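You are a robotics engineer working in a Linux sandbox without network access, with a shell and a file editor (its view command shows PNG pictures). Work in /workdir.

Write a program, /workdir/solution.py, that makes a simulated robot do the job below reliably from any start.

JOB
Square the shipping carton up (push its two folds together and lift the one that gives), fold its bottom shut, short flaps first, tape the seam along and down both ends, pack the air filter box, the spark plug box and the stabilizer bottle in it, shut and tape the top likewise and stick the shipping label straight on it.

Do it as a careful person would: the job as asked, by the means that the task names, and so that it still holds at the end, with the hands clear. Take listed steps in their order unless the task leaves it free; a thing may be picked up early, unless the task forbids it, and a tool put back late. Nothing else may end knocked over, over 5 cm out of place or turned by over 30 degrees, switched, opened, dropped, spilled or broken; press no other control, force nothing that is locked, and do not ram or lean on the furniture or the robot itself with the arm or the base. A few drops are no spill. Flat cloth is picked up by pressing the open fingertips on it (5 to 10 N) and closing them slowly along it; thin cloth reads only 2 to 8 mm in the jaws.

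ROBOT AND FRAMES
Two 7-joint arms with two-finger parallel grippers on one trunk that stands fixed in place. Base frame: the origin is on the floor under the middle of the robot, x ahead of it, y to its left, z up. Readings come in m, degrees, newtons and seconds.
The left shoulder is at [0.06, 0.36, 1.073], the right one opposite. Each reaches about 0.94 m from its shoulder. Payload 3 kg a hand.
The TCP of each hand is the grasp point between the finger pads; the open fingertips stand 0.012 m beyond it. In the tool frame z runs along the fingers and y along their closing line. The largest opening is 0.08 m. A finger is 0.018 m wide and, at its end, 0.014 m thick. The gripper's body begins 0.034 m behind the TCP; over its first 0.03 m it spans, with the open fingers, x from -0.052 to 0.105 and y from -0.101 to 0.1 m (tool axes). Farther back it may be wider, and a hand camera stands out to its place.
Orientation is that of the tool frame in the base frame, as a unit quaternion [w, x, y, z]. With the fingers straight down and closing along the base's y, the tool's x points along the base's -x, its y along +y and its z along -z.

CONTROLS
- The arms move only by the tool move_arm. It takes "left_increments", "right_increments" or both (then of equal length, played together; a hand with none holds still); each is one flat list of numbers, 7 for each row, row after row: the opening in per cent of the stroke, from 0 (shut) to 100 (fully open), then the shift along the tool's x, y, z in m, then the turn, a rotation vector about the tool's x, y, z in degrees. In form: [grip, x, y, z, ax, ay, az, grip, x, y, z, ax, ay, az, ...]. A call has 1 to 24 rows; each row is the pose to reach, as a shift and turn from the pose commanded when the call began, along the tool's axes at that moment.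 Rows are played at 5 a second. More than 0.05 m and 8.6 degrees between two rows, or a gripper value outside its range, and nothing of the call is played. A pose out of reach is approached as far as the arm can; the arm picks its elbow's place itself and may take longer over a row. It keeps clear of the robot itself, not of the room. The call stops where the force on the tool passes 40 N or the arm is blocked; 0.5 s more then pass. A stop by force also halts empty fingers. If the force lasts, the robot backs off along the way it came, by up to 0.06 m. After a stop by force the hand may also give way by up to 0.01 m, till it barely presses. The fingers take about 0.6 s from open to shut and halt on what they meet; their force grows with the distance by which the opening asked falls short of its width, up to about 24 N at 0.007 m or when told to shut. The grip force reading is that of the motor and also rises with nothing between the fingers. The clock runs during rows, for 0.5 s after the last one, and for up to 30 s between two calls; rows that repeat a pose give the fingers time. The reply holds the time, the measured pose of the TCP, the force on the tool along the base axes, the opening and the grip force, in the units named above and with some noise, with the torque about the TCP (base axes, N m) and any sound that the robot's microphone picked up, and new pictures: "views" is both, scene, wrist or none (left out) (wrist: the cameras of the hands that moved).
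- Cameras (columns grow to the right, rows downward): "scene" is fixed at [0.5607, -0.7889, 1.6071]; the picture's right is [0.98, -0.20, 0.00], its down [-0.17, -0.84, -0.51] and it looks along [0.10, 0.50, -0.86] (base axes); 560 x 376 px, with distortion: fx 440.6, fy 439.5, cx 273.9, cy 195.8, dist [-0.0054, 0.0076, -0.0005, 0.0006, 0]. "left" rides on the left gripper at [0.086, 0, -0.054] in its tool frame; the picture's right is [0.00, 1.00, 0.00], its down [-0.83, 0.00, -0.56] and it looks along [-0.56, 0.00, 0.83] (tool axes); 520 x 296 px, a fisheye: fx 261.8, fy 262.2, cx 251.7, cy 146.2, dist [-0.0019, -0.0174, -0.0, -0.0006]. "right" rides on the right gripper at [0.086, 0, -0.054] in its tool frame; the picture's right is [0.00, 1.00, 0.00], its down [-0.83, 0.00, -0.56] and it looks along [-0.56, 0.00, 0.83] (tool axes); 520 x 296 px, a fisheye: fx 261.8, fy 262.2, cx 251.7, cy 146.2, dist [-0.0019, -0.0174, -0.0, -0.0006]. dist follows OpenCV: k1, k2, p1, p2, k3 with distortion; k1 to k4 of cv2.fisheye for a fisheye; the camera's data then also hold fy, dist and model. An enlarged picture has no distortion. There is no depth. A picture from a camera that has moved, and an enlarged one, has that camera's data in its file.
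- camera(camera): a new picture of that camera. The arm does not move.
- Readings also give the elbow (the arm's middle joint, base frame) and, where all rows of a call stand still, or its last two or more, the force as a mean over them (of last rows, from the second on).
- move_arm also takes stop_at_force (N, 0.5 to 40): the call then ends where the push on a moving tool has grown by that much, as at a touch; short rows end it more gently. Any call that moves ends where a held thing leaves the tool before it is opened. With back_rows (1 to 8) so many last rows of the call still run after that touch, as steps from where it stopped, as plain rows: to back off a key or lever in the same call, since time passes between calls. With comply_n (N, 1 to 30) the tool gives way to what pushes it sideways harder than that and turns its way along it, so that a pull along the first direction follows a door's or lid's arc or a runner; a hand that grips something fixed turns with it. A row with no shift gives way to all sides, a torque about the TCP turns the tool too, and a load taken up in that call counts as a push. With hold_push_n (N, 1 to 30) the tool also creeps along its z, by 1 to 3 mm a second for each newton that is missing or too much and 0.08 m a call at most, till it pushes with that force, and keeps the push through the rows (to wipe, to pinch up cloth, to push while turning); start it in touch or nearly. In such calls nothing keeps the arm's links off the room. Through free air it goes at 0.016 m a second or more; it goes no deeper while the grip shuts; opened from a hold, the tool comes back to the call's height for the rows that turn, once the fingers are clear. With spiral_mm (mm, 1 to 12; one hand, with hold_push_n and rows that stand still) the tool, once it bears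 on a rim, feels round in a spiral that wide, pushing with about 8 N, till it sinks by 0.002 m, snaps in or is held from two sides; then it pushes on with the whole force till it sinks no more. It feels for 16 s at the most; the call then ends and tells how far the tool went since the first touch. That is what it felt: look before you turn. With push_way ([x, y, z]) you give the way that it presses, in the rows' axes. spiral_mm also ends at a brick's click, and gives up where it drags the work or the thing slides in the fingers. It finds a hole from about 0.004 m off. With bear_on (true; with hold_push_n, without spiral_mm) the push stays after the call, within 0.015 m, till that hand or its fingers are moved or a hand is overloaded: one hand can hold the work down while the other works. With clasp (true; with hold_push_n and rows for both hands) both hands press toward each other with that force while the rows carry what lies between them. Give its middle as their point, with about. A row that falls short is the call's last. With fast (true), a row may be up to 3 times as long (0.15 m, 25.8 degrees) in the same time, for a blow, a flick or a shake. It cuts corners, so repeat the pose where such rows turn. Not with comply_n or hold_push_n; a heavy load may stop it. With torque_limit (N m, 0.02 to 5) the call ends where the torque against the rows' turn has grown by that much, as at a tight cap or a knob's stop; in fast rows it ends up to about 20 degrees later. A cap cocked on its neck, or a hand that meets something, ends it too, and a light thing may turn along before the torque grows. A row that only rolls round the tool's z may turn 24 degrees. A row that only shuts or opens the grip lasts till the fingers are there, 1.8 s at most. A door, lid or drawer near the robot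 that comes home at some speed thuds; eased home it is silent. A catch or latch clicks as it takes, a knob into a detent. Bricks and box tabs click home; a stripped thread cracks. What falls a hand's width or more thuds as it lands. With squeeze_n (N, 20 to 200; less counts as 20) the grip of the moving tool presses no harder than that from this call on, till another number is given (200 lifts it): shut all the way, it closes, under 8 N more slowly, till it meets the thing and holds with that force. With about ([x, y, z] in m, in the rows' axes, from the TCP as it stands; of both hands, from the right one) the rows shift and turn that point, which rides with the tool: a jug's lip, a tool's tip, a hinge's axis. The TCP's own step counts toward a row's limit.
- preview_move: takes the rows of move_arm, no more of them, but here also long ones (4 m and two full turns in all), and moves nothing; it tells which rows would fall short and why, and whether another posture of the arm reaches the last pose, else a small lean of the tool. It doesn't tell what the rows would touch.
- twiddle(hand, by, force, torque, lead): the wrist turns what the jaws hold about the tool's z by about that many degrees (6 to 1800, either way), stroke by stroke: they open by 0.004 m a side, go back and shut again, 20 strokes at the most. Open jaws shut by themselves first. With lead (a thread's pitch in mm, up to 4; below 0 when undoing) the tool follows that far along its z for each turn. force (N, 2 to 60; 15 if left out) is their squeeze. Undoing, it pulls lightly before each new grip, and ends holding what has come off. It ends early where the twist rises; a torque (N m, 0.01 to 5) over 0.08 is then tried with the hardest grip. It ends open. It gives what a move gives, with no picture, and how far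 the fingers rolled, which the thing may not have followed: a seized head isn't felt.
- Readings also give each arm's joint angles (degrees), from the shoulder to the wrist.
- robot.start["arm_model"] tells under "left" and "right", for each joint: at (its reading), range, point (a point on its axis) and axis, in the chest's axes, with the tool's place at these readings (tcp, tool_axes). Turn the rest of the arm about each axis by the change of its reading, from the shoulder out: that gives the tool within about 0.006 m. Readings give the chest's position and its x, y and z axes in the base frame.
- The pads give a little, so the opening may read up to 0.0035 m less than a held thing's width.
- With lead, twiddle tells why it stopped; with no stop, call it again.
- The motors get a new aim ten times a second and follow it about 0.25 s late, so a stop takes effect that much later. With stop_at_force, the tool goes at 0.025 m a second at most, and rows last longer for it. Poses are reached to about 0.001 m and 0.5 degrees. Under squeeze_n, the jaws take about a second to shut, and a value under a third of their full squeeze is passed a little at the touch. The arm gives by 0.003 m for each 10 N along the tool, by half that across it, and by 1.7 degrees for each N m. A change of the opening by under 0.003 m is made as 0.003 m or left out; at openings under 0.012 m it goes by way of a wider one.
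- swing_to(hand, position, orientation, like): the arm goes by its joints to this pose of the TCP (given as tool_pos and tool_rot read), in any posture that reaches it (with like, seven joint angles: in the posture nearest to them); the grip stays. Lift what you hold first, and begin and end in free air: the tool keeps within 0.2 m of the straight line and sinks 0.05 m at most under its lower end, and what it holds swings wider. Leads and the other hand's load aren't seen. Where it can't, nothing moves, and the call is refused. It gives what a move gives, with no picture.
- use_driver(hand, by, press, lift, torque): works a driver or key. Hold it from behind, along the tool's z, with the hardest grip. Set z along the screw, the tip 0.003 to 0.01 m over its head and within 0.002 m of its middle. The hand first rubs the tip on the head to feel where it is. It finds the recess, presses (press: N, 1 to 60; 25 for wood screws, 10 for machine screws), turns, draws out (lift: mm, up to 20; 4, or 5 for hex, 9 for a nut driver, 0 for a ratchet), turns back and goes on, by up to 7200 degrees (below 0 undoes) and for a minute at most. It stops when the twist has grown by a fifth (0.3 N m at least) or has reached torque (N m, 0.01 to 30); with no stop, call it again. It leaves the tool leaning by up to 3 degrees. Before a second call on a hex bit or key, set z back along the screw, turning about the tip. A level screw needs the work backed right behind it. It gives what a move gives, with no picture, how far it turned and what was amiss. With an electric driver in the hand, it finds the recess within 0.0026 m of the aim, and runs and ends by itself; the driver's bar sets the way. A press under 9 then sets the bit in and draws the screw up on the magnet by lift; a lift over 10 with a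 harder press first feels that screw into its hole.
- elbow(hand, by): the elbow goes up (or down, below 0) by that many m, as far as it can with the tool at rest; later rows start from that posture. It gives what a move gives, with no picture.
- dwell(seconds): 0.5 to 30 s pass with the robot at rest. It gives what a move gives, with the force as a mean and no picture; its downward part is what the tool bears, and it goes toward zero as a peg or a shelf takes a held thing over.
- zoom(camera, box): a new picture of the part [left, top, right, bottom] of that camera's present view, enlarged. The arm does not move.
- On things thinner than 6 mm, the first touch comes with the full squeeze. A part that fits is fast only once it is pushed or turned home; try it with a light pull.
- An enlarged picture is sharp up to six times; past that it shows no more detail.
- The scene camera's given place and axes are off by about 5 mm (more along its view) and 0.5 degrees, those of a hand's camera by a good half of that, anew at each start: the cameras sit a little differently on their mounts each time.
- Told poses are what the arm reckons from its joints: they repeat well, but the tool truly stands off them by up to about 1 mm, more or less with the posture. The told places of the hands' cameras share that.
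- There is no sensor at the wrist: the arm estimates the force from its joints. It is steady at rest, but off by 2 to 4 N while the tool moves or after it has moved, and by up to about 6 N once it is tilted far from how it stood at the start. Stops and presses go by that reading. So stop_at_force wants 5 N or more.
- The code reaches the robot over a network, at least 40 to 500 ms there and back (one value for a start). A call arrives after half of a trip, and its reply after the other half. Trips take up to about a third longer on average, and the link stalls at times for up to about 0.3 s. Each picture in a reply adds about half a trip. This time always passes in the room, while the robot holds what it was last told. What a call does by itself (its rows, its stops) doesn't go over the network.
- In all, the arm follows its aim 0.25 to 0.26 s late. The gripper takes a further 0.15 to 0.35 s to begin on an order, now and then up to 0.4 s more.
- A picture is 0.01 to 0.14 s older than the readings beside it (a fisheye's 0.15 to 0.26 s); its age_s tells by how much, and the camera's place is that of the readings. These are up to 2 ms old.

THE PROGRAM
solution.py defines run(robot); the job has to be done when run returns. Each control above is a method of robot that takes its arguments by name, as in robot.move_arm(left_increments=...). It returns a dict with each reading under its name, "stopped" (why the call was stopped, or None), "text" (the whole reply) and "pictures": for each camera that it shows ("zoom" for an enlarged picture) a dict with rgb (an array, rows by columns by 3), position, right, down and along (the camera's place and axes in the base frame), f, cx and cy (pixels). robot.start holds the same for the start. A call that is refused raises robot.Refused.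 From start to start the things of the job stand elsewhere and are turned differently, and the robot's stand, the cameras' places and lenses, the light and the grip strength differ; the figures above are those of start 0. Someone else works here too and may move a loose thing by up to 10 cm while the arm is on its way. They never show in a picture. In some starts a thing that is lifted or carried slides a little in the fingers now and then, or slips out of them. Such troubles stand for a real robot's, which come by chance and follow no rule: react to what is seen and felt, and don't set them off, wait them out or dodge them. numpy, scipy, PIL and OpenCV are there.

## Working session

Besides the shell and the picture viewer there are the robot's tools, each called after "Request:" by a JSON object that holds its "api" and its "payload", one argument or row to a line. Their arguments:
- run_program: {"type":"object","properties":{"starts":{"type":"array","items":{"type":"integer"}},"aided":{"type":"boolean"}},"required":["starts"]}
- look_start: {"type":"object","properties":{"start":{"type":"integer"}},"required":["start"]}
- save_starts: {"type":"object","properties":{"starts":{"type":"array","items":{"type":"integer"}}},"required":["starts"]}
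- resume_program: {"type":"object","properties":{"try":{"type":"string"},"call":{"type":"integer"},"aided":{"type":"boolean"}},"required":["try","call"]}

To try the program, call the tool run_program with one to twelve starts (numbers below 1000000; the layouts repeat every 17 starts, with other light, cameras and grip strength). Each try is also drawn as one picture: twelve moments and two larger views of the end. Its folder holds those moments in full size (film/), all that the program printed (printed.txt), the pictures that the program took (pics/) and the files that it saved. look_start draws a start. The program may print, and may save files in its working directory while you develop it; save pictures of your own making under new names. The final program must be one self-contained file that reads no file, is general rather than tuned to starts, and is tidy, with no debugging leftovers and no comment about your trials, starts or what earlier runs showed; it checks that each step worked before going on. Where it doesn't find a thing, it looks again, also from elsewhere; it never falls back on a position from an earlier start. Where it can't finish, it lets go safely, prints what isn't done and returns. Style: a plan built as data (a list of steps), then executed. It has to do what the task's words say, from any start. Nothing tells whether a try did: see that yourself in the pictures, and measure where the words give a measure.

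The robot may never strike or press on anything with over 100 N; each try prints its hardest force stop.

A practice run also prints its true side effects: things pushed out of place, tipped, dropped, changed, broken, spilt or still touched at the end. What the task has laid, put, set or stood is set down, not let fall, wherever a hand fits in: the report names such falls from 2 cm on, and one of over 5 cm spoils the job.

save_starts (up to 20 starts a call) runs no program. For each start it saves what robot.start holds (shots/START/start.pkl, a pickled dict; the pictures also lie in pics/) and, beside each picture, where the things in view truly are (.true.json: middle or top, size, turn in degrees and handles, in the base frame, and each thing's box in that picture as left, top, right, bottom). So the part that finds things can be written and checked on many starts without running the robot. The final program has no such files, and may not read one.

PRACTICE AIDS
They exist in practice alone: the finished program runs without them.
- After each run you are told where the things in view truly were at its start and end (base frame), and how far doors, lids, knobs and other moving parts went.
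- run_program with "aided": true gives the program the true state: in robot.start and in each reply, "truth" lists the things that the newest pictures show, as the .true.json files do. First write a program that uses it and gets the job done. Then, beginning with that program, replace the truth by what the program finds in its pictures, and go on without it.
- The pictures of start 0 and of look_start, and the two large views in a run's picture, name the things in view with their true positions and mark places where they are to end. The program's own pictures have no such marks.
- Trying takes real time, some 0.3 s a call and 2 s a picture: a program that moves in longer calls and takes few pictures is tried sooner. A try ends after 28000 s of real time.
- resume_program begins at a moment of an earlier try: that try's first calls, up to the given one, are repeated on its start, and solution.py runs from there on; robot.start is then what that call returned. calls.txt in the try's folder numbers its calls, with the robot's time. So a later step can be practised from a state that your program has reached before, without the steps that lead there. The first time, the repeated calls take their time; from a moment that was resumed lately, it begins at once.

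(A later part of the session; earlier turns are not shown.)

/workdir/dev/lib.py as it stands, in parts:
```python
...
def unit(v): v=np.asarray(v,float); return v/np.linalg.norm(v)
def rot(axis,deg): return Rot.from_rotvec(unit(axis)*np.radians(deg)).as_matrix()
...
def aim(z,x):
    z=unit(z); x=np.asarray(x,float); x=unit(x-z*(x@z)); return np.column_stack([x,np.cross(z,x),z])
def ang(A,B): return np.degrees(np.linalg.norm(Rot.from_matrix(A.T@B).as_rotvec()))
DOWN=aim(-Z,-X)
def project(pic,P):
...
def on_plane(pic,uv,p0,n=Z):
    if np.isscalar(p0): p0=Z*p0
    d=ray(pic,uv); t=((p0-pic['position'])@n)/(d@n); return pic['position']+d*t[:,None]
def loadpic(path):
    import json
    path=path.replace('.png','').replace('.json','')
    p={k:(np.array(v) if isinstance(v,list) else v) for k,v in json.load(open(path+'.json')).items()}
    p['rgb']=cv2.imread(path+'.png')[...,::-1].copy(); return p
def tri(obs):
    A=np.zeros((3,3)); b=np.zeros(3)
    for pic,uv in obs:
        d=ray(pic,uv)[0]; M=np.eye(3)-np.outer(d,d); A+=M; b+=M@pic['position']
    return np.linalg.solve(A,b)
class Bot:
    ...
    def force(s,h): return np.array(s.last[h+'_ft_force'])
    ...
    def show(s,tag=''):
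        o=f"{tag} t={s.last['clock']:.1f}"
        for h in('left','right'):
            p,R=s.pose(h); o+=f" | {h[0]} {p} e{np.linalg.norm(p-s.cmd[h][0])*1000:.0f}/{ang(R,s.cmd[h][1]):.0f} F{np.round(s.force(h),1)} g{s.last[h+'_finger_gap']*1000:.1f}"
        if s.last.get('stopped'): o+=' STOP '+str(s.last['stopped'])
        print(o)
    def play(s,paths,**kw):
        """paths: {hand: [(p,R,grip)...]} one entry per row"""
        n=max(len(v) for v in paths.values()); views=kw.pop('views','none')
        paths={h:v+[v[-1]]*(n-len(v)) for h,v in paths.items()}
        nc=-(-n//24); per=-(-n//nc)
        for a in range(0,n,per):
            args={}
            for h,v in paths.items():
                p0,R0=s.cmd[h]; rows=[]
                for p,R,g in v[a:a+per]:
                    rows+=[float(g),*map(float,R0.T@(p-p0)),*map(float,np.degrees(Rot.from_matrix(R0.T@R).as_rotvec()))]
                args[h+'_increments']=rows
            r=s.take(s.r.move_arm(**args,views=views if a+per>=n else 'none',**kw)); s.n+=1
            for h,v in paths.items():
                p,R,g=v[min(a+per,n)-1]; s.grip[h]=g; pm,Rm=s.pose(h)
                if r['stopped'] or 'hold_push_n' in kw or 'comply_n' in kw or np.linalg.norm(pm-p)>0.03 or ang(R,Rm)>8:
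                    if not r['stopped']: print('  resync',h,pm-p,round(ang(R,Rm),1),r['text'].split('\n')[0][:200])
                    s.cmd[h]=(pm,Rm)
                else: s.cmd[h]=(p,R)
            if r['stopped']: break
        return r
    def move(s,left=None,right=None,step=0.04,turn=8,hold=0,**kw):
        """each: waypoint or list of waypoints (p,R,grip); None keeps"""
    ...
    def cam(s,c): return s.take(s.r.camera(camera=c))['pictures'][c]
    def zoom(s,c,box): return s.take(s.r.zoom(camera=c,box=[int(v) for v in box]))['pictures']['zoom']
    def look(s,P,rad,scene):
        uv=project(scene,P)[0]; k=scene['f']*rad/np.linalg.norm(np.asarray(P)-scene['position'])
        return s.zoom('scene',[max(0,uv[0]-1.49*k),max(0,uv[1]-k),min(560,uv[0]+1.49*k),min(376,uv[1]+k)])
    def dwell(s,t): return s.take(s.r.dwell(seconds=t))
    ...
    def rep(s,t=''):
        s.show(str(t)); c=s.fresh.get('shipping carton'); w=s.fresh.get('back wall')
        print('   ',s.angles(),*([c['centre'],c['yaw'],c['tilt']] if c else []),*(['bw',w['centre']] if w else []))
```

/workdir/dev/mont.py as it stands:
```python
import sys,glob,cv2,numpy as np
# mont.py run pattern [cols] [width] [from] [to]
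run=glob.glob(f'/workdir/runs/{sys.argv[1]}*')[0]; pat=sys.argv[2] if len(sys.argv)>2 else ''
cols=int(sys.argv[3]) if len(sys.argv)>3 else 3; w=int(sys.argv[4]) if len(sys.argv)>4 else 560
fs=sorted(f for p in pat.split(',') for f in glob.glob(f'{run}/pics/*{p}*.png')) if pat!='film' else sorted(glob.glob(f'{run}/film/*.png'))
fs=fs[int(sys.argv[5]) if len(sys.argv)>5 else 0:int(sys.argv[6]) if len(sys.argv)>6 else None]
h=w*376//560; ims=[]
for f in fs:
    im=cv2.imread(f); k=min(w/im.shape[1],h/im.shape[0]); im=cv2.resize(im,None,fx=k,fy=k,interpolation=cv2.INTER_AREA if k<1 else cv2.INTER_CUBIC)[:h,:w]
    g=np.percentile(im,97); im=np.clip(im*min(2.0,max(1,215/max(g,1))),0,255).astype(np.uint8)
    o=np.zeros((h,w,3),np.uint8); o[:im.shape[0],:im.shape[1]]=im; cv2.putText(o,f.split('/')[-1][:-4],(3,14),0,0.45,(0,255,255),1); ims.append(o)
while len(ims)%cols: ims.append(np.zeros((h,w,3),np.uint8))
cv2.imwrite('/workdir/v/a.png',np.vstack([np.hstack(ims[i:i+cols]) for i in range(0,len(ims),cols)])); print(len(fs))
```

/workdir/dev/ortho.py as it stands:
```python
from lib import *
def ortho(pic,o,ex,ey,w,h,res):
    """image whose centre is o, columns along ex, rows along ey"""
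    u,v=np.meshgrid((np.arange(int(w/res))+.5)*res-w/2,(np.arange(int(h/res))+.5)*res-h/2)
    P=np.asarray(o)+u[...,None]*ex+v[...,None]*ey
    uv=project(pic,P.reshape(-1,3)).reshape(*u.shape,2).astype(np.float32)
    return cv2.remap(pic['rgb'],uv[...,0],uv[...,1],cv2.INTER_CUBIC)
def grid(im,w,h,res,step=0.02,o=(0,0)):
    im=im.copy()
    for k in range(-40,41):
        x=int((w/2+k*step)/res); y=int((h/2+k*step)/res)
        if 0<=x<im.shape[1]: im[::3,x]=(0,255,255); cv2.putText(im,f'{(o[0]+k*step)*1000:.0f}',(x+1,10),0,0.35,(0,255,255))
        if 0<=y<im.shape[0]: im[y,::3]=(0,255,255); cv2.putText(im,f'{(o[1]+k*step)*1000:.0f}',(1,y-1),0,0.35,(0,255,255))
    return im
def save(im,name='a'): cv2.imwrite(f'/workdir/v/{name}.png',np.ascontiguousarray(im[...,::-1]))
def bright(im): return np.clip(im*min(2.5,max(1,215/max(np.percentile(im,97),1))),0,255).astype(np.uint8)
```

```bash
cd /workdir; cat > solution.py <<'E'
import sys,time; sys.path.insert(0,'/workdir/dev')
from lib import *
def run(robot):
    b=Bot(robot)
    a=rot(Z,-93)@X; n=np.cross(Z,a); C=np.array([0.665,-0.193,0.74]); A=C-0.11*a; F=C+0.26*a; B=C+0.11*a
    RR=lambda l: rot(n,-l*np.sign(np.cross(n,-Z)@a))@aim(-Z,-a)
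    RL=lambda l: rot(n,l*np.sign(np.cross(n,-Z)@a))@aim(-Z,a)
    E=np.array([0.009,0,0.0123])
    def at(p,R): return (p-R@E,R,60)
    L=RL(8); R=RR(12); hl,hr=0.0030,0.0088
    b.cmd={'left':at(A+0.015*a+hl*Z,L)[:2],'right':at(F-0.015*a+(hr+0.03)*Z,R)[:2]}
    def fold(t,d=0.0): t=np.radians(t); return B+a*(0.15*np.cos(t)-d)+Z*(0.0035+0.15*np.sin(t))
    def lp(l,d): return at(A+d*a+max(0.003,0.018*np.sin(np.radians(l))+0.001)*Z,RL(l))
    b.move(left=[at(A+0.006*a+hl*Z,L)]*4,right=[at(fold(t,0.006),R) for t in(18,22,26,30)],hold=2,views='scene'); b.rep(30)
    b.move(right=at(fold(30,-0.03),R),step=0.01,hold=8,views='scene'); b.rep('free')
    b.dwell(5); b.cam('scene'); b.rep('5s')
E
```

```text
(no output)
```

Request:
{"api": "resume_program", "payload": {
  "try": "009_start14",
  "call": 14,
  "aided": true
}}

```text
start 14: the program ran to its end; ended at 32 s after 4 calls; force stops 0; side effects: none; picture: runs/010_start14/film.png
truly, at the start (base frame, m): shipping carton middle [0.665, -0.193, 0.742], turned -93.0 degrees; air filter box middle [0.626, 0.103, 0.756], turned 55.0 degrees; shipping carton inside top [0.62, -0.191, 0.818], turned -93.0 degrees; spark plug box middle [0.751, 0.049, 0.753], turned 20.0 degrees; stabilizer bottle middle [0.834, 0.151, 0.779], turned 73.0 degrees; shipping label middle [0.865, 0.033, 0.815], turned -108.0 degrees; shipping carton back bottom flap middle [0.568, -0.338, 0.751], turned to 0.0 degrees (shut 90.0, open 0.0); shipping carton front bottom flap middle [0.576, -0.189, 0.742], turned to 0.0 degrees (shut 90.0, open 0.0); shipping carton left bottom flap middle [0.581, -0.154, 0.748], turned to 0.0 degrees (shut 90.0, open 0.0); shipping carton back wall middle [0.657, -0.343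, 0.751], turned to 178.0 degrees (shut 90.0, open 0.0); shipping carton right bottom flap middle [0.571, -0.374, 0.744], turned to -0.0 degrees (shut 90.0, open 0.0); shipping carton left wall middle [0.666, -0.158, 0.748], turned to 2.0 degrees (shut 90.0, open 0.0); shipping carton right wall middle [0.655, -0.378, 0.744], turned to 2.0 degrees (shut 90.0, open 0.0); shipping carton back top flap middle [0.746, -0.347, 0.751], turned to 0.0 degrees (shut 90.0, open 0.0); shipping carton front top flap middle [0.753, -0.198, 0.742], turned to 0.0 degrees (shut 90.0, open 0.0); shipping carton left top flap middle [0.751, -0.162, 0.748], turned to 0.0 degrees (shut 90.0, open 0.0)
truly, at the end (base frame, m): shipping carton middle [0.663, -0.199, 0.742], turned -93.0 degrees; air filter box middle [0.626, 0.103, 0.756], turned 55.0 degrees; shipping carton inside top [0.618, -0.197, 0.819], turned -93.0 degrees; spark plug box middle [0.751, 0.049, 0.753], turned 20.0 degrees; stabilizer bottle middle [0.834, 0.151, 0.779], turned 73.0 degrees; shipping label middle [0.865, 0.033, 0.815], turned -108.0 degrees; shipping carton left wall middle [0.664, -0.163, 0.753], turned to 5.3 degrees (shut 90.0, open 0.0); shipping carton left top flap middle [0.749, -0.168, 0.753], turned to -0.0 degrees (shut 90.0, open 0.0); shipping carton right wall middle [0.653, -0.384, 0.749], turned to 5.3 degrees (shut 90.0, open 0.0); shipping carton left bottom flap middle [0.58, -0.159, 0.753], turned to 0.0 degrees (shut 90.0, open 0.0); shipping carton back wall middle [0.655, -0.348, 0.76], turned to 174.7 degrees (shut 90.0, open 0.0); shipping carton right bottom flap middle [0.568, -0.379, 0.749], turned to -0.0 degrees (shut 90.0, open 0.0); shipping carton front top flap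 middle [0.751, -0.203, 0.742], turned to -0.0 degrees (shut 90.0, open 0.0); shipping carton front bottom flap middle [0.574, -0.194, 0.742], turned to 0.0 degrees (shut 90.0, open 0.0); shipping carton back top flap middle [0.744, -0.353, 0.76], turned to 0.0 degrees (shut 90.0, open 0.0); shipping carton back bottom flap middle [0.566, -0.344, 0.76], turned to 0.0 degrees (shut 90.0, open 0.0)
truly, parts that move: shipping carton back bottom flap turns from 90 (shut) to 0 (open) degrees: 0 at the start, 0 to 0 on the way, 0 at the end; shipping carton front bottom flap turns from 90 (shut) to 0 (open) degrees: 0 at the start, 0 to 0.1 on the way, 0 at the end; shipping carton left bottom flap turns from 90 (shut) to 0 (open) degrees: 0 at the start, 0 to 0 on the way, 0 at the end; shipping carton back wall turns from 90 (shut) to 0 (open) degrees: 178 at the start, 149.1 to 178 on the way, 174.7 at the end; shipping carton right bottom flap turns from 90 (shut) to 0 (open) degrees: -0 at the start, -0 to -0 on the way, -0 at the end; shipping carton left wall turns from 90 (shut) to 0 (open) degrees: 2 at the start, 2 to 30.9 on the way, 5.3 at the end; shipping carton right wall turns from 90 (shut) to 0 (open) degrees: 2 at the start, 2 to 10.6 on the way, 5.3 at the end; shipping carton back top flap turns from 90 (shut) to 0 (open) degrees: 0 at the start, 0 to 0 on the way, 0 at the end
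30 t=23.2 | l [ 0.673  -0.0732  0.7534] e6/0 F[ 1.1 10.9 -0.3] g48.1 | r [ 0.6523 -0.4429  0.831 ] e5/0 F[-0.2 -9.3  2.6] g48.0
    bbf=0 btf=0 bw=149 fbf=0 ftf=0 lbf=0 ltf=0 lw=31 rbf=-0 [0.664, -0.193, 0.742] -93.0 0 bw [0.658, -0.322, 0.823]
free t=26.2 | l [ 0.6711 -0.0784  0.7544] e1/0 F[-0.3  0.6  0.5] g48.0 | r [ 0.6505 -0.4738  0.8286] e0/0 F[0.6 1.9 0. ] g48.0
    bbf=0 btf=0 bw=175 fbf=0 ftf=-0 lbf=0 ltf=-0 lw=5 rbf=-0 rw=5 [0.663, -0.199, 0.742] -93.0 0 bw [0.655, -0.348, 0.76]
5s t=32.0 | l [ 0.6711 -0.0784  0.7544] e1/0 F[-0.3  0.6  0.5] g48.0 | r [ 0.6505 -0.4738  0.8286] e0/0 F[0.6 1.9 0.1] g48.0
    bbf=0 btf=0 bw=175 fbf=0 ftf=-0 lbf=0 ltf=-0 lw=5 rbf=-0 rw=5 [0.663, -0.199, 0.742] -93.0 0 bw [0.655, -0.348, 0.76]
```

```bash
cd /workdir
cat > solution.py <<'E'
import sys,time; sys.path.insert(0,'/workdir/dev')
from lib import *
def run(robot):
    b=Bot(robot)
    a=rot(Z,-93)@X; n=np.cross(Z,a); C=np.array([0.665,-0.193,0.74]); A=C-0.11*a; F=C+0.26*a; B=C+0.11*a
    RR=lambda l: rot(n,-l*np.sign(np.cross(n,-Z)@a))@aim(-Z,-a)
    RL=lambda l: rot(n,l*np.sign(np.cross(n,-Z)@a))@aim(-Z,a)
    E=np.array([0.009,0,0.0123])
    def at(p,R): return (p-R@E,R,60)
    L=RL(8); R=RR(12); hl,hr=0.0030,0.0088
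    b.cmd={'left':at(A+0.015*a+hl*Z,L)[:2],'right':at(F-0.015*a+(hr+0.03)*Z,R)[:2]}
    def cfg(t,l,h,s,back=0):
        r=np.radians(t); w=a*np.cos(r)+Z*np.sin(r); o=-a*np.sin(r)+Z*np.cos(r); k=(h-0.0035)/np.sin(r)
        pl=A+s*a+0.0035*Z+k*w+0.0033*o+0.003*a
        pr=B+s*a+0.0035*Z+0.15*w-0.002*a+(0.002*a-0.006*Z if t>50 else 0)+back*a
        return at(pl,RL(l)),at(pr,R)
    seq=[(20,10,0.004,0),(26,15,0.0055,0),(32,22,0.0075,0.005),(40,30,0.010,0.01),(48,38,0.013,0.02),(56,45,0.016,0.03),(64,52,0.024,0.04),(72,58,0.032,0.05),(80,64,0.04,0.05),(90,70,0.045,0.05)]
    W=[cfg(*s) for s in seq]
    b.move(left=[w[0] for w in W[:5]],right=[w[1] for w in W[:5]],step=0.008,hold=2,views='scene'); b.rep(48)
    b.move(left=[w[0] for w in W[5:]],right=[w[1] for w in W[5:]],step=0.008,hold=2,views='scene'); b.rep(90)
    b.move(right=cfg(*seq[-1],back=0.12)[1],step=0.008,hold=5,views='scene'); b.rep('free')
E
```

```text
(no output)
```

Request:
{"api": "resume_program", "payload": {
  "try": "009_start14",
  "call": 14,
  "aided": true
}}

```text
start 14: the program ran to its end; ended at 33 s after 3 calls; force stops 0; side effects: none; picture: runs/011_start14/film.png
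truly, at the start (base frame, m): shipping carton middle [0.665, -0.193, 0.742], turned -93.0 degrees; air filter box middle [0.626, 0.103, 0.756], turned 55.0 degrees; shipping carton inside top [0.62, -0.191, 0.818], turned -93.0 degrees; spark plug box middle [0.751, 0.049, 0.753], turned 20.0 degrees; stabilizer bottle middle [0.834, 0.151, 0.779], turned 73.0 degrees; shipping label middle [0.865, 0.033, 0.815], turned -108.0 degrees; shipping carton back bottom flap middle [0.568, -0.338, 0.751], turned to 0.0 degrees (shut 90.0, open 0.0); shipping carton front bottom flap middle [0.576, -0.189, 0.742], turned to 0.0 degrees (shut 90.0, open 0.0); shipping carton left bottom flap middle [0.581, -0.154, 0.748], turned to 0.0 degrees (shut 90.0, open 0.0); shipping carton back wall middle [0.657, -0.343, 0.751], turned to 178.0 degrees (shut 90.0, open 0.0); shipping carton right bottom flap middle [0.571, -0.374, 0.744], turned to -0.0 degrees (shut 90.0, open 0.0); shipping carton left wall middle [0.666, -0.158, 0.748], turned to 2.0 degrees (shut 90.0, open 0.0); shipping carton right wall middle [0.655, -0.378, 0.744], turned to 2.0 degrees (shut 90.0, open 0.0); shipping carton back top flap middle [0.746, -0.347, 0.751], turned to 0.0 degrees (shut 90.0, open 0.0); shipping carton front top flap middle [0.753, -0.198, 0.742], turned to 0.0 degrees (shut 90.0, open 0.0); shipping carton left top flap middle [0.751, -0.162, 0.748], turned to 0.0 degrees (shut 90.0, open 0.0)
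truly, at the end (base frame, m): air filter box middle [0.626, 0.103, 0.756], turned 55.0 degrees; shipping carton inside top [0.617, -0.227, 0.818], turned -93.0 degrees; shipping carton left wall middle [0.664, -0.179, 0.789], turned to 36.0 degrees (shut 90.0, open 0.0); shipping carton left top flap middle [0.749, -0.183, 0.789], turned to 0.0 degrees (shut 90.0, open 0.0); shipping carton left bottom flap middle [0.58, -0.175, 0.789], turned to 0.0 degrees (shut 90.0, open 0.0); shipping carton back wall middle [0.656, -0.35, 0.834], turned to 144.0 degrees (shut 90.0, open 0.0); shipping carton front bottom flap middle [0.573, -0.225, 0.742], turned to 0.0 degrees (shut 90.0, open 0.0); shipping carton right bottom flap middle [0.568, -0.396, 0.786], turned to -0.0 degrees (shut 90.0, open 0.0); shipping carton back top flap middle [0.744, -0.355, 0.834], turned to 0.1 degrees (shut 90.0, open 0.0); shipping carton back bottom flap middle [0.567, -0.346, 0.834], turned to 0.1 degrees (shut 90.0, open 0.0); red tape gun middle [0.797, -0.508, 0.769], turned 1.0 degrees; label feeder middle [0.889, 0.025, 0.777], turned -108.0 degrees; carton leaflet middle [1.103, -0.222, 0.873], turned -93.0 degrees
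truly, parts that move: shipping carton back bottom flap turns from 90 (shut) to 0 (open) degrees: 0 at the start, 0 to 0.1 on the way, 0.1 at the end; shipping carton front bottom flap turns from 90 (shut) to 0 (open) degrees: 0 at the start, 0 to 0.1 on the way, 0 at the end; shipping carton left bottom flap turns from 90 (shut) to 0 (open) degrees: 0 at the start, 0 to 0 on the way, 0 at the end; shipping carton back wall turns from 90 (shut) to 0 (open) degrees: 178 at the start, 89.6 to 178 on the way, 144 at the end; shipping carton right bottom flap turns from 90 (shut) to 0 (open) degrees: -0 at the start, -0 to -0 on the way, -0 at the end; shipping carton left wall turns from 90 (shut) to 0 (open) degrees: 2 at the start, 2 to 90.4 on the way, 36 at the end; shipping carton right wall turns from 90 (shut) to 0 (open) degrees: 2 at the start, 2 to 90.4 on the way, 90.4 at the end; shipping carton back top flap turns from 90 (shut) to 0 (open) degrees: 0 at the start, 0 to 0.1 on the way, 0.1 at the end
48 t=24.8 | l [ 0.6717 -0.094   0.7591] e4/0 F[0.1 6.6 0.4] g48.0 | r [ 0.6533 -0.4359  0.868 ] e5/0 F[ 1.  -4.2  3.8] g48.0
    bbf=0 btf=0 bw=127 fbf=0 lbf=0 ltf=0 lw=53 rbf=-0 bw [0.657, -0.315, 0.866]
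90 t=28.5 | l [ 0.6698 -0.1166  0.7819] e2/0 F[1.2 4.1 1.9] g48.0 | r [ 0.6575 -0.3653  0.9042] e7/0 F[ 0.8 -2.  11.3] g47.9
    bbf=0 btf=0 bw=90 fbf=0 lbf=0 ltf=0 lw=90 rbf=-0 rtf=-0 rw=90 [0.662, -0.245, 0.742] -93.0 0 bw [0.662, -0.244, 0.895]
free t=33.1 | l [ 0.6695 -0.1177  0.781 ] e1/0 F[0.5 1.3 1.4] g48.0 | r [ 0.6502 -0.4835  0.8976] e1/0 F[1.8 0.9 0.3] g48.0
    bbf=0 btf=0 bw=144 fbf=0 lbf=0 ltf=0 lw=36 rbf=-0 bw [0.656, -0.35, 0.834]
```

```bash
cd /workdir; cat > dev/kin.py <<'E'
from lib import *
import pickle
def _rm(a,t):
    x,y,z=a; K=np.array([[0,-z,y],[z,0,-x],[-y,x,0]]); return np.eye(3)+np.sin(t)*K+(1-np.cos(t))*K@K
class Kin:
    def __init__(s,start,h):
        m=start['arm_model'][h]; s.h=h; s.q0=np.array(m['at']); s.lim=np.array(m['range']); o=np.array(start['chest position'])
        s.P=np.array(m['point'])+o; s.A=np.array([unit(a) for a in m['axis']]); s.t=np.array(m['tcp'])+o; s.R=np.array(m['tool_axes']).T
    def fk(s,q):
        R=np.eye(3); t=np.zeros(3); P=[];A=[]
        for p,a,d in zip(s.P,s.A,np.radians(q-s.q0)):
            P.append(R@p+t); A.append(R@a); M=_rm(a,d); t=R@(p-M@p)+t; R=R@M
        return R@s.t+t,R@s.R,np.array(P),np.array(A)
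    def ik(s,p,R,q,n=60,w=0.15):
        q=np.array(q,float); mid=s.lim.mean(1); half=(s.lim[:,1]-s.lim[:,0])/2
        for i in range(n):
            t,M,P,A=s.fk(q); e=np.r_[p-t,0.3*Rot.from_matrix(R@M.T).as_rotvec()]
            if np.linalg.norm(e)<2e-4 and i>3: break
            J=np.vstack([np.cross(A,t-P).T,0.3*A.T]); u=(q-mid)/half
            W=np.diag(1/(1+ (np.abs(u)>0.8)*((np.abs(u)-0.8)*25)**2))
            Ji=W@J.T@np.linalg.inv(J@W@J.T+1e-4*np.eye(6)); d=Ji@e+(np.eye(7)-Ji@J)@(-w*u**7)
            d*=min(1,0.25/(np.abs(d).max()+1e-9)); q=np.clip(q+np.degrees(d),s.lim[:,0]+1,s.lim[:,1]-1)
        t,M,_,_=s.fk(q); return q,np.linalg.norm(p-t),ang(R,M)
    def track(s,poses,q):
        out=[]; p0,R0,_,_=s.fk(np.array(q,float))
        for p,R in poses:
            p=np.array(p,float); n=int(max(np.linalg.norm(p-p0)/0.04,ang(R,R0)/10))+1; rv=Rot.from_matrix(R0.T@R).as_rotvec(); worst=0
            for k in range(1,n+1):
                q,ep,er=s.ik(p0+(p-p0)*k/n,R0@Rot.from_rotvec(rv*k/n).as_matrix(),q,20); worst=max(worst,ep+er*0.003)
            out.append((q.copy(),ep,er,worst)); p0,R0=p,R
        return out
    def margin(s,q): return np.minimum(q-s.lim[:,0],s.lim[:,1]-q).min()
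def kins(n=16):
    st=pickle.load(open(f'/workdir/shots/{n}/start.pkl','rb')); return Kin(st,'left'),Kin(st,'right')
E
cd dev; python3 - <<'E'
from kin import *
KL,KR=kins()
print(KR.fk(np.array([5.3,15.5,2.9,118.9,-7.8,26.5,14.6]))[:2])
# gun taping poses: seam direction yaw
for cx,cy in((0.63,-0.25),):
 for head in (0,30,45,60,90):
  for cam in (-1,1):
    z=rot(Z,head)@X; t=np.cross(Z,z) # travel direction
    poses=[(np.array([0.65,-0.55,1.0]),aim(-Z,-X))]
    for s,h,be in((-0.125,0.81,45),(-0.11,0.86,35),(0,0.86,20),(0.11,0.86,-10),(0.125,0.81,-50)):
        u=-Z*np.cos(np.radians(be))+t*np.sin(np.radians(be)); v=np.cross(-z,u)
        roller=np.array([cx,cy,h])+s*t; poses.append((roller-0.19*u+0.026*v,aim(z,cam*u)))
    o=KR.track(poses,KR.q0)
    print(head,cam,[(round(w*1000),int(KR.margin(q))) for q,ep,er,w in o[1:]],o[1][0].round(),o[-1][0].round())
E
```

```text
(array([ 0.7006, -0.2695,  0.9793]), array([[-0.9426,  0.0041,  0.3338],
       [ 0.0041,  1.    , -0.0009],
       [-0.3338,  0.0005, -0.9426]]))
0 -1 [(56, 1), (40, 1), (38, 1), (19, 22), (0, 41)] [  64.   82.  -70.  142. -163.   79.  115.] [ 101.   57.  -67.  116. -115.   32.  -49.]
0 1 [(0, 19), (1, 9), (65, 1), (233, 1), (265, 1)] [ -88.   42.   61.  136.  145.   54. -154.] [106.  98. -79.  98. 145.  -9. -86.]
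30 -1 [(123, 1), (1, 10), (48, 1), (305, 1), (381, 1)] [ -66.   95.   66.   75. -130.  -31.  -97.] [ 120.   98.  -68.  153.   23.  -32. -138.]
30 1 [(0, 47), (0, 44), (0, 27), (16, 1), (165, 1)] [ -39.   40.   21.  106.  116.   60. -111.] [ 113.   25.  -70.  152.  163.   65. -208.]
45 -1 [(0, 36), (0, 44), (0, 46), (0, 20), (9, 1)] [-27.  49.  12.  88. 104.  67.  83.] [  6.   3.  25. 161. 163.  74. -47.]
45 1 [(0, 47), (0, 60), (0, 47), (0, 20), (56, 1)] [-36.  52.  24.  88.  97.  61. -98.] [ -61.  -19.   98.  162.  163.   77. -208.]
60 -1 [(50, 1), (148, 1), (301, 1), (541, 1), (725, 1)] [-15.  98.   2.   7.  91.  78. 118.] [ -8.  98.  -2.   7.  83.  99. 118.]
60 1 [(0, 34), (0, 49), (0, 56), (0, 20), (1, 2)] [-30.  64.  25.  67.  80.  67. -84.] [ -63.  -31.   91.  171.  152.   99. -199.]
90 -1 [(80, 4), (48, 12), (0, 49), (0, 36), (0, 17)] [-16.  85.  40.  29.  47.  85. 114.] [-34.   6.  16. 157.  72.  94. -33.]
90 1 [(63, 3), (46, 9), (213, 1), (441, 1), (575, 1)] [-13.  95.  62.  14.  25.  87. -58.] [ -8.  98.   4.   7. 104. 122. -92.]
```

```bash
cd /workdir; cat > solution.py <<'E'
import sys,time; sys.path.insert(0,'/workdir/dev')
from lib import *
def run(robot):
    b=Bot(robot); sc=robot.start['pictures']['scene']
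    u=rot(Z,10)@X; v=np.cross(Z,u); G=np.array([0.739,-0.651,0.769])-0.041*u-0.0155*v; R=aim(-Z,-u)
    b.move(right=[(G+0.12*Z,R,60),(G+0.03*Z,R)],hold=1)
    b.move(right=(G,R),step=0.015,hold=3,views='wrist'); b.show(); f0=b.force('right'); print(b.last['right_ft_torque'])
    b.move(right=(G,R,0),hold=5,views='wrist'); b.show(); print(b.last['right_grasp_force'])
    b.move(right=(G+0.15*Z,R),step=0.015,hold=4,views='wrist'); b.show(); print(b.last['right_ft_torque'],b.fresh.get('red tape gun'))
    R2=aim(rot(Z,45)@X,Z); P=np.array([0.60,-0.30,1.08])
    b.move(right=[([0.62,-0.5,1.02],aim(-Z,-rot(Z,-30)@X)),(P,R2)],turn=6,step=0.03,hold=3,views='both'); b.show(); print(b.q('right'),b.last['right_ft_torque'],b.fresh.get('red tape gun'))
    b.zoom('right',[180,120,330,296])
    # look at the roller end from the left camera, along the roller's axis
    w=-R2[:,2]; tip=P-0.18*Z
    for side in(0,1):
        al=w if side==0 else unit(w+np.cross(Z,w)*0.9)
        Rl=aim(al,Z)@rot(Y,34); cam=tip-al*0.16
        b.move(left=(cam-Rl@np.array([0.086,0,-0.054]),Rl,100),views='wrist'); b.show(); print(b.q('left'))
        b.zoom('left',[170,60,330,220])
E
cd dev; python3 - <<'E'
from kin import *
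KL,KR=kins()
R2=aim(rot(Z,45)@X,Z); P=np.array([0.60,-0.30,1.08]); w=-R2[:,2]; tip=P-0.18*Z
for o in KR.track([([0.7,-0.67,0.92],DOWN),([0.62,-0.5,1.02],aim(-Z,-rot(Z,-30)@X)),(P,R2)],KR.q0): print(o)
for side in(0,1):
    al=w if side==0 else unit(w+np.cross(Z,w)*0.9)
    Rl=aim(al,Z)@rot(Y,34); cam=tip-al*0.16; p=cam-Rl@np.array([0.086,0,-0.054]); print(p,Rl[:,2],KL.track([(p,Rl)],KL.q0))
E
```

```text
(array([-16.7516,  38.2705, -11.4678,  86.115 ,   8.5039,  56.4643, -30.5259]), np.float64(6.970401064143827e-08), np.float64(7.199747733164882e-06), np.float64(8.393706473976274e-07))
(array([  0.9998,   8.2309, -15.5445, 116.2612,   2.6651,  55.8313,  14.1059]), np.float64(3.2104622084465305e-08), np.float64(1.0723452341689337e-05), np.float64(6.427497910953331e-08))
(array([  0.4945,  -5.2342,  -8.6106, 145.2892, 119.5915,  66.8199,  33.4194]), np.float64(4.633413629056406e-06), np.float64(0.0015871210900824798), np.float64(9.394776899303846e-06))
[ 0.6475 -0.2525  0.8589] [-0.5862 -0.5862  0.5592] [(array([ 27.9865,  98.    ,  43.6744,  16.5814,  65.6955, 108.2819,  66.0468]), np.float64(0.16029894197715633), np.float64(11.833200092217997), np.float64(0.19579854225381033))]
[ 0.6035 -0.233   0.8589] [-0.0436 -0.8279  0.5592] [(array([ 18.4082,  85.0542,  31.4277,  59.172 , 104.6375,  84.2206,  25.8703]), np.float64(0.00014949445830216894), np.float64(0.01345272725396403), np.float64(0.00018985264006406104))]
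```

```bash
cd /workdir; cat > solution.py <<'E'
import sys,time; sys.path.insert(0,'/workdir/dev')
from lib import *
def run(robot):
    b=Bot(robot); sc=robot.start['pictures']['scene']
    u=rot(Z,10)@X; v=np.cross(Z,u); G=np.array([0.739,-0.651,0.769])-0.041*u-0.0155*v; R=aim(-Z,-u)
    def lookat(P,h=0.04):
        pic=b.cam('right'); uv=project(pic,P)[0]; k=262*h/np.linalg.norm(P-pic['position']); b.zoom('right',[max(0,uv[0]-k),max(0,uv[1]-k),min(520,uv[0]+k),min(296,uv[1]+k)])
    tip=np.array([0.88,-0.668,0.78])
    b.move(right=([0.86,-0.62,0.90],aim([0.45,-0.1,-1],[0.3,1,0]))); b.show(); lookat(tip)
    b.move(right=([0.83,-0.70,0.90],aim([0.45,-0.2,-1],[0.3,-1,0])@rot(Z,0)),turn=8); b.show(); lookat(tip)
    b.move(right=[(G+0.12*Z,R,60),(G+0.03*Z,R)],hold=1)
    b.move(right=(G,R),step=0.015,hold=3,views='wrist'); b.show(); f0=b.force('right'); print(b.last['right_ft_torque'])
    b.move(right=(G,R,0),hold=5,views='wrist'); b.show(); print(b.last['right_grasp_force'])
    b.move(right=(G+0.15*Z,R),step=0.015,hold=4,views='wrist'); b.show(); print(b.last['right_ft_torque'],b.fresh.get('red tape gun'))
    R2=aim(rot(Z,45)@X,Z); P=np.array([0.60,-0.30,1.08])
    b.move(right=[([0.62,-0.5,1.02],aim(-Z,-rot(Z,-30)@X)),(P,R2)],turn=6,step=0.03,hold=3,views='both'); b.show(); print(b.q('right'),b.last['right_ft_torque'],b.fresh.get('red tape gun'))
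    b.look(P-0.15*Z,0.08,sc)
E
```

```text
(no output)
```

Request:
{"api": "run_program", "payload": {
  "starts": [16],
  "aided": true
}}

```text
start 16: the program crashed; ended at 9 s after 8 calls; force stops 0; side effects: none; picture: runs/012_start16/film.png
truly, at the start (base frame, m): shipping carton middle [0.71, -0.23, 0.742], turned -90.0 degrees; air filter box middle [0.631, 0.077, 0.756], turned -9.0 degrees; shipping carton inside top [0.665, -0.23, 0.818], turned -90.0 degrees; spark plug box middle [0.626, -0.032, 0.753], turned -31.0 degrees; stabilizer bottle middle [0.76, 0.157, 0.779], turned -172.0 degrees; shipping label middle [0.85, 0.025, 0.815], turned -90.0 degrees; shipping carton back bottom flap middle [0.621, -0.38, 0.751], turned to 0.0 degrees (shut 90.0, open 0.0); shipping carton right bottom flap middle [0.625, -0.415, 0.744], turned to -0.0 degrees (shut 90.0, open 0.0); shipping carton front bottom flap middle [0.621, -0.23, 0.742], turned to 0.0 degrees (shut 90.0, open 0.0); shipping carton left bottom flap middle [0.625, -0.195, 0.748], turned to 0.0 degrees (shut 90.0, open 0.0); shipping carton back wall middle [0.71, -0.38, 0.751], turned to 178.0 degrees (shut 90.0, open 0.0); shipping carton right wall middle [0.71, -0.415, 0.744], turned to 2.0 degrees (shut 90.0, open 0.0); pawl block middle [0.69, 0.515, 0.748], turned -90.0 degrees; label feeder middle [0.876, 0.025, 0.777], turned -90.0 degrees; shipping carton left wall middle [0.71, -0.195, 0.748], turned to 2.0 degrees (shut 90.0, open 0.0); scrap tray middle [0.83, 0.485, 0.755], turned -90.0 degrees
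truly, at the end (base frame, m): shipping carton middle [0.71, -0.23, 0.742], turned -90.0 degrees; air filter box middle [0.631, 0.077, 0.756], turned -9.0 degrees; shipping carton inside top [0.665, -0.23, 0.818], turned -90.0 degrees; spark plug box middle [0.626, -0.032, 0.753], turned -31.0 degrees; stabilizer bottle middle [0.76, 0.157, 0.779], turned -172.0 degrees; shipping label middle [0.85, 0.025, 0.815], turned -90.0 degrees; red tape gun middle [0.739, -0.651, 0.769], turned 10.0 degrees; shipping carton right top flap middle [0.795, -0.415, 0.744], turned to -0.0 degrees (shut 90.0, open 0.0); dust mask middle [1.12, -0.735, 0.772], turned -75.0 degrees; shipping carton back top flap middle [0.799, -0.38, 0.751], turned to 0.0 degrees (shut 90.0, open 0.0); shipping carton right wall middle [0.71, -0.415, 0.744], turned to 2.0 degrees (shut 90.0, open 0.0); shipping carton back wall middle [0.71, -0.38, 0.751], turned to 178.0 degrees (shut 90.0, open 0.0); shipping carton right bottom flap middle [0.625, -0.415, 0.744], turned to -0.0 degrees (shut 90.0, open 0.0); shipping carton back bottom flap middle [0.621, -0.38, 0.751], turned to 0.0 degrees (shut 90.0, open 0.0); pawl block middle [0.69, 0.515, 0.748], turned -90.0 degrees; label feeder middle [0.876, 0.025, 0.777], turned -90.0 degrees
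truly, parts that move: shipping carton back bottom flap turns from 90 (shut) to 0 (open) degrees: 0 at the start, 0 to 0 on the way, 0 at the end; shipping carton right bottom flap turns from 90 (shut) to 0 (open) degrees: -0 at the start, -0 to -0 on the way, -0 at the end; shipping carton front bottom flap turns from 90 (shut) to 0 (open) degrees: 0 at the start, 0 to 0 on the way, 0 at the end; shipping carton left bottom flap turns from 90 (shut) to 0 (open) degrees: 0 at the start, 0 to 0 on the way, 0 at the end; shipping carton back wall turns from 90 (shut) to 0 (open) degrees: 178 at the start, 178 to 178 on the way, 178 at the end; shipping carton right wall turns from 90 (shut) to 0 (open) degrees: 2 at the start, 2 to 2 on the way, 2 at the end; shipping carton left wall turns from 90 (shut) to 0 (open) degrees: 2 at the start, 2 to 2 on the way, 2 at the end; shipping carton right top flap turns from 90 (shut) to 0 (open) degrees: -0 at the start, -0 to -0 on the way, -0 at the end
 t=3.4 | l [0.6546 0.2399 1.0568] e0/0 F[-0.2 -0.4  0. ] g80.1 | r [ 0.8602 -0.6209  0.9014] e2/0 F[-1.8  0.1  1.7] g80.1
  resync right [0.0176 0.0465 0.0001] 85.0 clock: 6.8
 t=6.8 | l [0.6548 0.2404 1.0569] e1/0 F[-0.3 -0.7  0. ] g80.1 | r [ 0.8476 -0.6535  0.9001] e0/0 F[-2.4 -2.4  2.9] g80.1
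  resync right [0.0885 0.0116 0.0068] 109.7 clock: 8.7
Traceback (most recent call last):
  File "solution.py", line 11, in run
    b.move(right=[(G+0.12*Z,R,60),(G+0.03*Z,R)],hold=1)
    ~~~~~~^^^^^^^^^^^^^^^^^^^^^^^^^^^^^^^^^^^^^^^^^^^^^
  File "/workdir/dev/lib.py", line 111, in move
    return s.play(paths,**kw)
           ~~~~~~^^^^^^^^^^^^
  File "/workdir/dev/lib.py", line 86, in play
    r=s.take(s.r.move_arm(**args,views=views if a+per>=n else 'none',**kw)); s.n+=1
             ~~~~~~~~~~~~^^^^^^^^^^^^^^^^^^^^^^^^^^^^^^^^^^^^^^^^^^^^^^^^^
Refused: row 1 steps farther than a row can; nothing moved
```

```bash
cd /workdir; python3 dev/mont.py 012 'zoom' 2 800
```

```text
2
```

View /workdir/v/a.png

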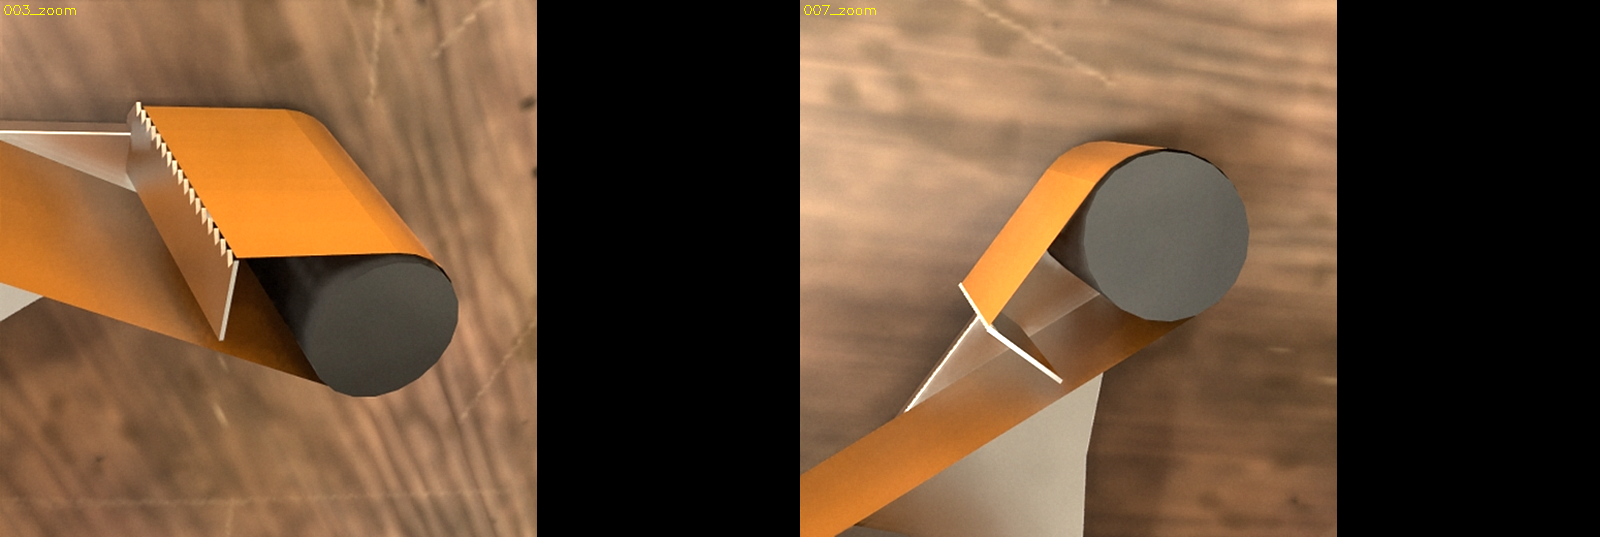

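```bash
cd /workdir/dev; python3 - <<'E'
from ortho import *
D='/workdir/runs/012_start16/pics/'
a,b=loadpic(D+'003_zoom'),loadpic(D+'007_zoom'); k=520/537
u=rot(Z,10)@X; v=np.cross(Z,u); O=np.array([0.739,-0.651,0])
def g(p): return np.array([(p-O)@u,(p-O)@v,p[2]])
for nm,p,q in(('roller',(386,326),(1166-800,236)),('blade tip',(236,262),(989-800,328)),('blade root',(221,339),(1061-800,381))):
    print(nm,g(tri([(a,np.array(p)*k),(b,np.array(q)*k)])),g(on_plane(a,np.array(p)*k,0.794)[0]),g(on_plane(b,np.array(q)*k,0.794)[0]))
print('r',[g(on_plane(b,np.array(q)*k,0.794)[0]) for q in((1084-800,236),(1249-800,236),(1166-800,152),(1166-800,321))])
E
```

```text
roller [ 0.1436 -0.0528  0.7936] [ 0.1444 -0.0522  0.794 ] [ 0.1428 -0.0529  0.794 ]
blade tip [ 0.1318 -0.0263  0.793 ] [ 0.1324 -0.0254  0.794 ] [ 0.1314 -0.0263  0.794 ]
blade root [ 0.1231 -0.0363  0.793 ] [ 0.1239 -0.0352  0.794 ] [ 0.1227 -0.0362  0.794 ]
r [array([ 0.1436, -0.0408,  0.794 ]), array([ 0.1419, -0.0654,  0.794 ]), array([ 0.1548, -0.0534,  0.794 ]), array([ 0.1303, -0.0523,  0.794 ])]
```

```bash
cd /workdir; python3 - <<'E'
s=open('dev/lib.py').read()
s=s.replace("""                    s.cmd[h]=(pm,Rm)
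                else: s.cmd[h]=(p,R)
            if r['stopped']: break""","""                    s.cmd[h]=(pm,Rm); bad=bad or not('hold_push_n' in kw or 'comply_n' in kw)
                else: s.cmd[h]=(p,R)
            if r['stopped'] or bad: break""").replace("            args={}\n","            args={}; bad=False\n")
s+='''    def lookat(s,c,P,h=0.04,pic=None):
        pic=pic or s.cam(c); uv=project(pic,P)[0]; k=pic['f']*h/np.linalg.norm(P-pic['position']); H,W=pic['rgb'].shape[:2]
        return s.zoom(c,[max(0,uv[0]-k),max(0,uv[1]-k),min(W,uv[0]+k),min(H,uv[1]+k)])
    def tq(s,h): return np.array(s.last[h+'_ft_torque'])
'''
open('dev/lib.py','w').write(s)
E
cat > solution.py <<'E'
import sys,time; sys.path.insert(0,'/workdir/dev')
from lib import *
def run(robot):
    b=Bot(robot); sc=robot.start['pictures']['scene']
    u=rot(Z,10)@X; v=np.cross(Z,u); G=np.array([0.739,-0.651,0.769])-0.041*u-0.0155*v; R=aim(-Z,-u)
    b.move(right=[(G+0.12*Z,R,60),(G+0.03*Z,R)],hold=1)
    b.move(right=(G,R),step=0.015,hold=3,views='wrist'); b.show(); print(b.tq('right'))
    b.move(right=(G,R,0),hold=5,views='wrist'); b.show(); print(b.last['right_grasp_force'])
    b.move(right=(G+0.15*Z,R),step=0.015,hold=4,views='wrist'); b.show(); print(b.tq('right'),b.fresh.get('red tape gun'))
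    z=rot(Z,45)@X; t=np.cross(Z,z); R2=aim(z,Z); P=np.array([0.72,-0.42,1.0])
    b.move(right=[([0.66,-0.55,1.02],aim(-Z,-rot(Z,-30)@X)),(P,R2)],turn=6,step=0.03,hold=3,views='both'); b.show(); print(b.q('right'),b.tq('right'),b.fresh.get('red tape gun'))
    b.look(P-0.15*Z,0.08,sc)
E
```

```text
(no output)
```

Request:
{"api": "run_program", "payload": {
  "starts": [16],
  "aided": true
}}

```text
start 16: the program ran to its end; ended at 20 s after 7 calls; force stops 0; side effects: pk gun is still touched; picture: runs/013_start16/film.png
truly, at the start (base frame, m): shipping carton middle [0.71, -0.23, 0.742], turned -90.0 degrees; air filter box middle [0.631, 0.077, 0.756], turned -9.0 degrees; shipping carton inside top [0.665, -0.23, 0.818], turned -90.0 degrees; spark plug box middle [0.626, -0.032, 0.753], turned -31.0 degrees; stabilizer bottle middle [0.76, 0.157, 0.779], turned -172.0 degrees; shipping label middle [0.85, 0.025, 0.815], turned -90.0 degrees; shipping carton back bottom flap middle [0.621, -0.38, 0.751], turned to 0.0 degrees (shut 90.0, open 0.0); shipping carton right bottom flap middle [0.625, -0.415, 0.744], turned to -0.0 degrees (shut 90.0, open 0.0); shipping carton front bottom flap middle [0.621, -0.23, 0.742], turned to 0.0 degrees (shut 90.0, open 0.0); shipping carton left bottom flap middle [0.625, -0.195, 0.748], turned to 0.0 degrees (shut 90.0, open 0.0); shipping carton back wall middle [0.71, -0.38, 0.751], turned to 178.0 degrees (shut 90.0, open 0.0); shipping carton right wall middle [0.71, -0.415, 0.744], turned to 2.0 degrees (shut 90.0, open 0.0); pawl block middle [0.69, 0.515, 0.748], turned -90.0 degrees; label feeder middle [0.876, 0.025, 0.777], turned -90.0 degrees; shipping carton left wall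 middle [0.71, -0.195, 0.748], turned to 2.0 degrees (shut 90.0, open 0.0); scrap tray middle [0.83, 0.485, 0.755], turned -90.0 degrees
truly, at the end (base frame, m): shipping carton middle [0.71, -0.23, 0.742], turned -90.0 degrees; air filter box middle [0.631, 0.077, 0.756], turned -9.0 degrees; shipping carton inside top [0.665, -0.23, 0.818], turned -90.0 degrees; spark plug box middle [0.626, -0.032, 0.753], turned -31.0 degrees; stabilizer bottle middle [0.76, 0.157, 0.779], turned -172.0 degrees; shipping label middle [0.85, 0.025, 0.815], turned -90.0 degrees; red tape gun middle [0.732, -0.432, 0.959], turned 25.0 degrees; shipping carton back wall middle [0.71, -0.38, 0.751], turned to 178.0 degrees (shut 90.0, open 0.0); shipping carton right wall middle [0.71, -0.415, 0.744], turned to 2.0 degrees (shut 90.0, open 0.0); shipping carton back top flap middle [0.799, -0.38, 0.751], turned to 0.0 degrees (shut 90.0, open 0.0); shipping carton right top flap middle [0.795, -0.415, 0.744], turned to -0.0 degrees (shut 90.0, open 0.0); shipping carton back bottom flap middle [0.621, -0.38, 0.751], turned to 0.0 degrees (shut 90.0, open 0.0); shipping carton right bottom flap middle [0.625, -0.415, 0.744], turned to -0.0 degrees (shut 90.0, open 0.0); shipping carton front top flap middle [0.799, -0.23, 0.742], turned to 0.0 degrees (shut 90.0, open 0.0); shipping carton front bottom flap middle [0.621, -0.23, 0.742], turned to 0.0 degrees (shut 90.0, open 0.0); shipping carton left wall middle [0.71, -0.195, 0.748], turned to 2.0 degrees (shut 90.0, open 0.0)
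truly, parts that move: shipping carton back bottom flap turns from 90 (shut) to 0 (open) degrees: 0 at the start, 0 to 0 on the way, 0 at the end; shipping carton right bottom flap turns from 90 (shut) to 0 (open) degrees: -0 at the start, -0 to -0 on the way, -0 at the end; shipping carton front bottom flap turns from 90 (shut) to 0 (open) degrees: 0 at the start, 0 to 0 on the way, 0 at the end; shipping carton left bottom flap turns from 90 (shut) to 0 (open) degrees: 0 at the start, 0 to 0 on the way, 0 at the end; shipping carton back wall turns from 90 (shut) to 0 (open) degrees: 178 at the start, 178 to 178 on the way, 178 at the end; shipping carton right wall turns from 90 (shut) to 0 (open) degrees: 2 at the start, 2 to 2 on the way, 2 at the end; shipping carton left wall turns from 90 (shut) to 0 (open) degrees: 2 at the start, 2 to 2 on the way, 2 at the end; shipping carton right top flap turns from 90 (shut) to 0 (open) degrees: -0 at the start, -0 to -0 on the way, -0 at the end
 t=5.3 | l [0.6548 0.2397 1.0566] e0/0 F[ 0.4 -1.1  0. ] g80.1 | r [ 0.7011 -0.6737  0.7689] e0/0 F[ 0.4 -0.3  2.7] g48.1
[0.03 0.2  0.24]
 t=7.7 | l [0.6548 0.2397 1.0566] e0/0 F[ 0.4 -1.   0. ] g80.1 | r [ 0.701  -0.6737  0.7689] e0/0 F[-0.9 -0.5  2.2] g22.1
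42.2
 t=11.2 | l [0.6549 0.2397 1.0566] e0/0 F[ 1.3 -1.8  0.7] g80.1 | r [ 0.7009 -0.6739  0.9188] e1/0 F[-0.2  0.1 -4.2] g22.1
[-0.07  0.34  0.07] {'name': 'red tape gun', 'centre': [0.739, -0.65, 0.919], 'size': [0.307, 0.125, 0.058], 'yaw': 10.0, 'tilt': 0, 'foot_top_z': [0.889, 0.949], 'handles': [[0.65, -0.683, 0.919]]}
 t=19.2 | l [0.6549 0.2397 1.0566] e0/0 F[-0.1 -1.9 -0.3] g80.1 | r [ 0.7199 -0.4202  1.    ] e0/0 F[-2.6 -0.9  1.5] g22.1
[-22.   24.9   2.6 117.5 110.1  74.2  34.3] [-0.43  0.48 -0.27] {'name': 'red tape gun', 'centre': [0.732, -0.432, 0.959], 'size': [0.307, 0.125, 0.058], 'yaw': 25.0, 'tilt': 91, 'foot_top_z': [0.805, 1.113], 'handles': [[0.719, -0.421, 1.052]]}
```

```bash
cd /workdir; python3 dev/mont.py 013 '' 3 520 3
```

```text
6
```

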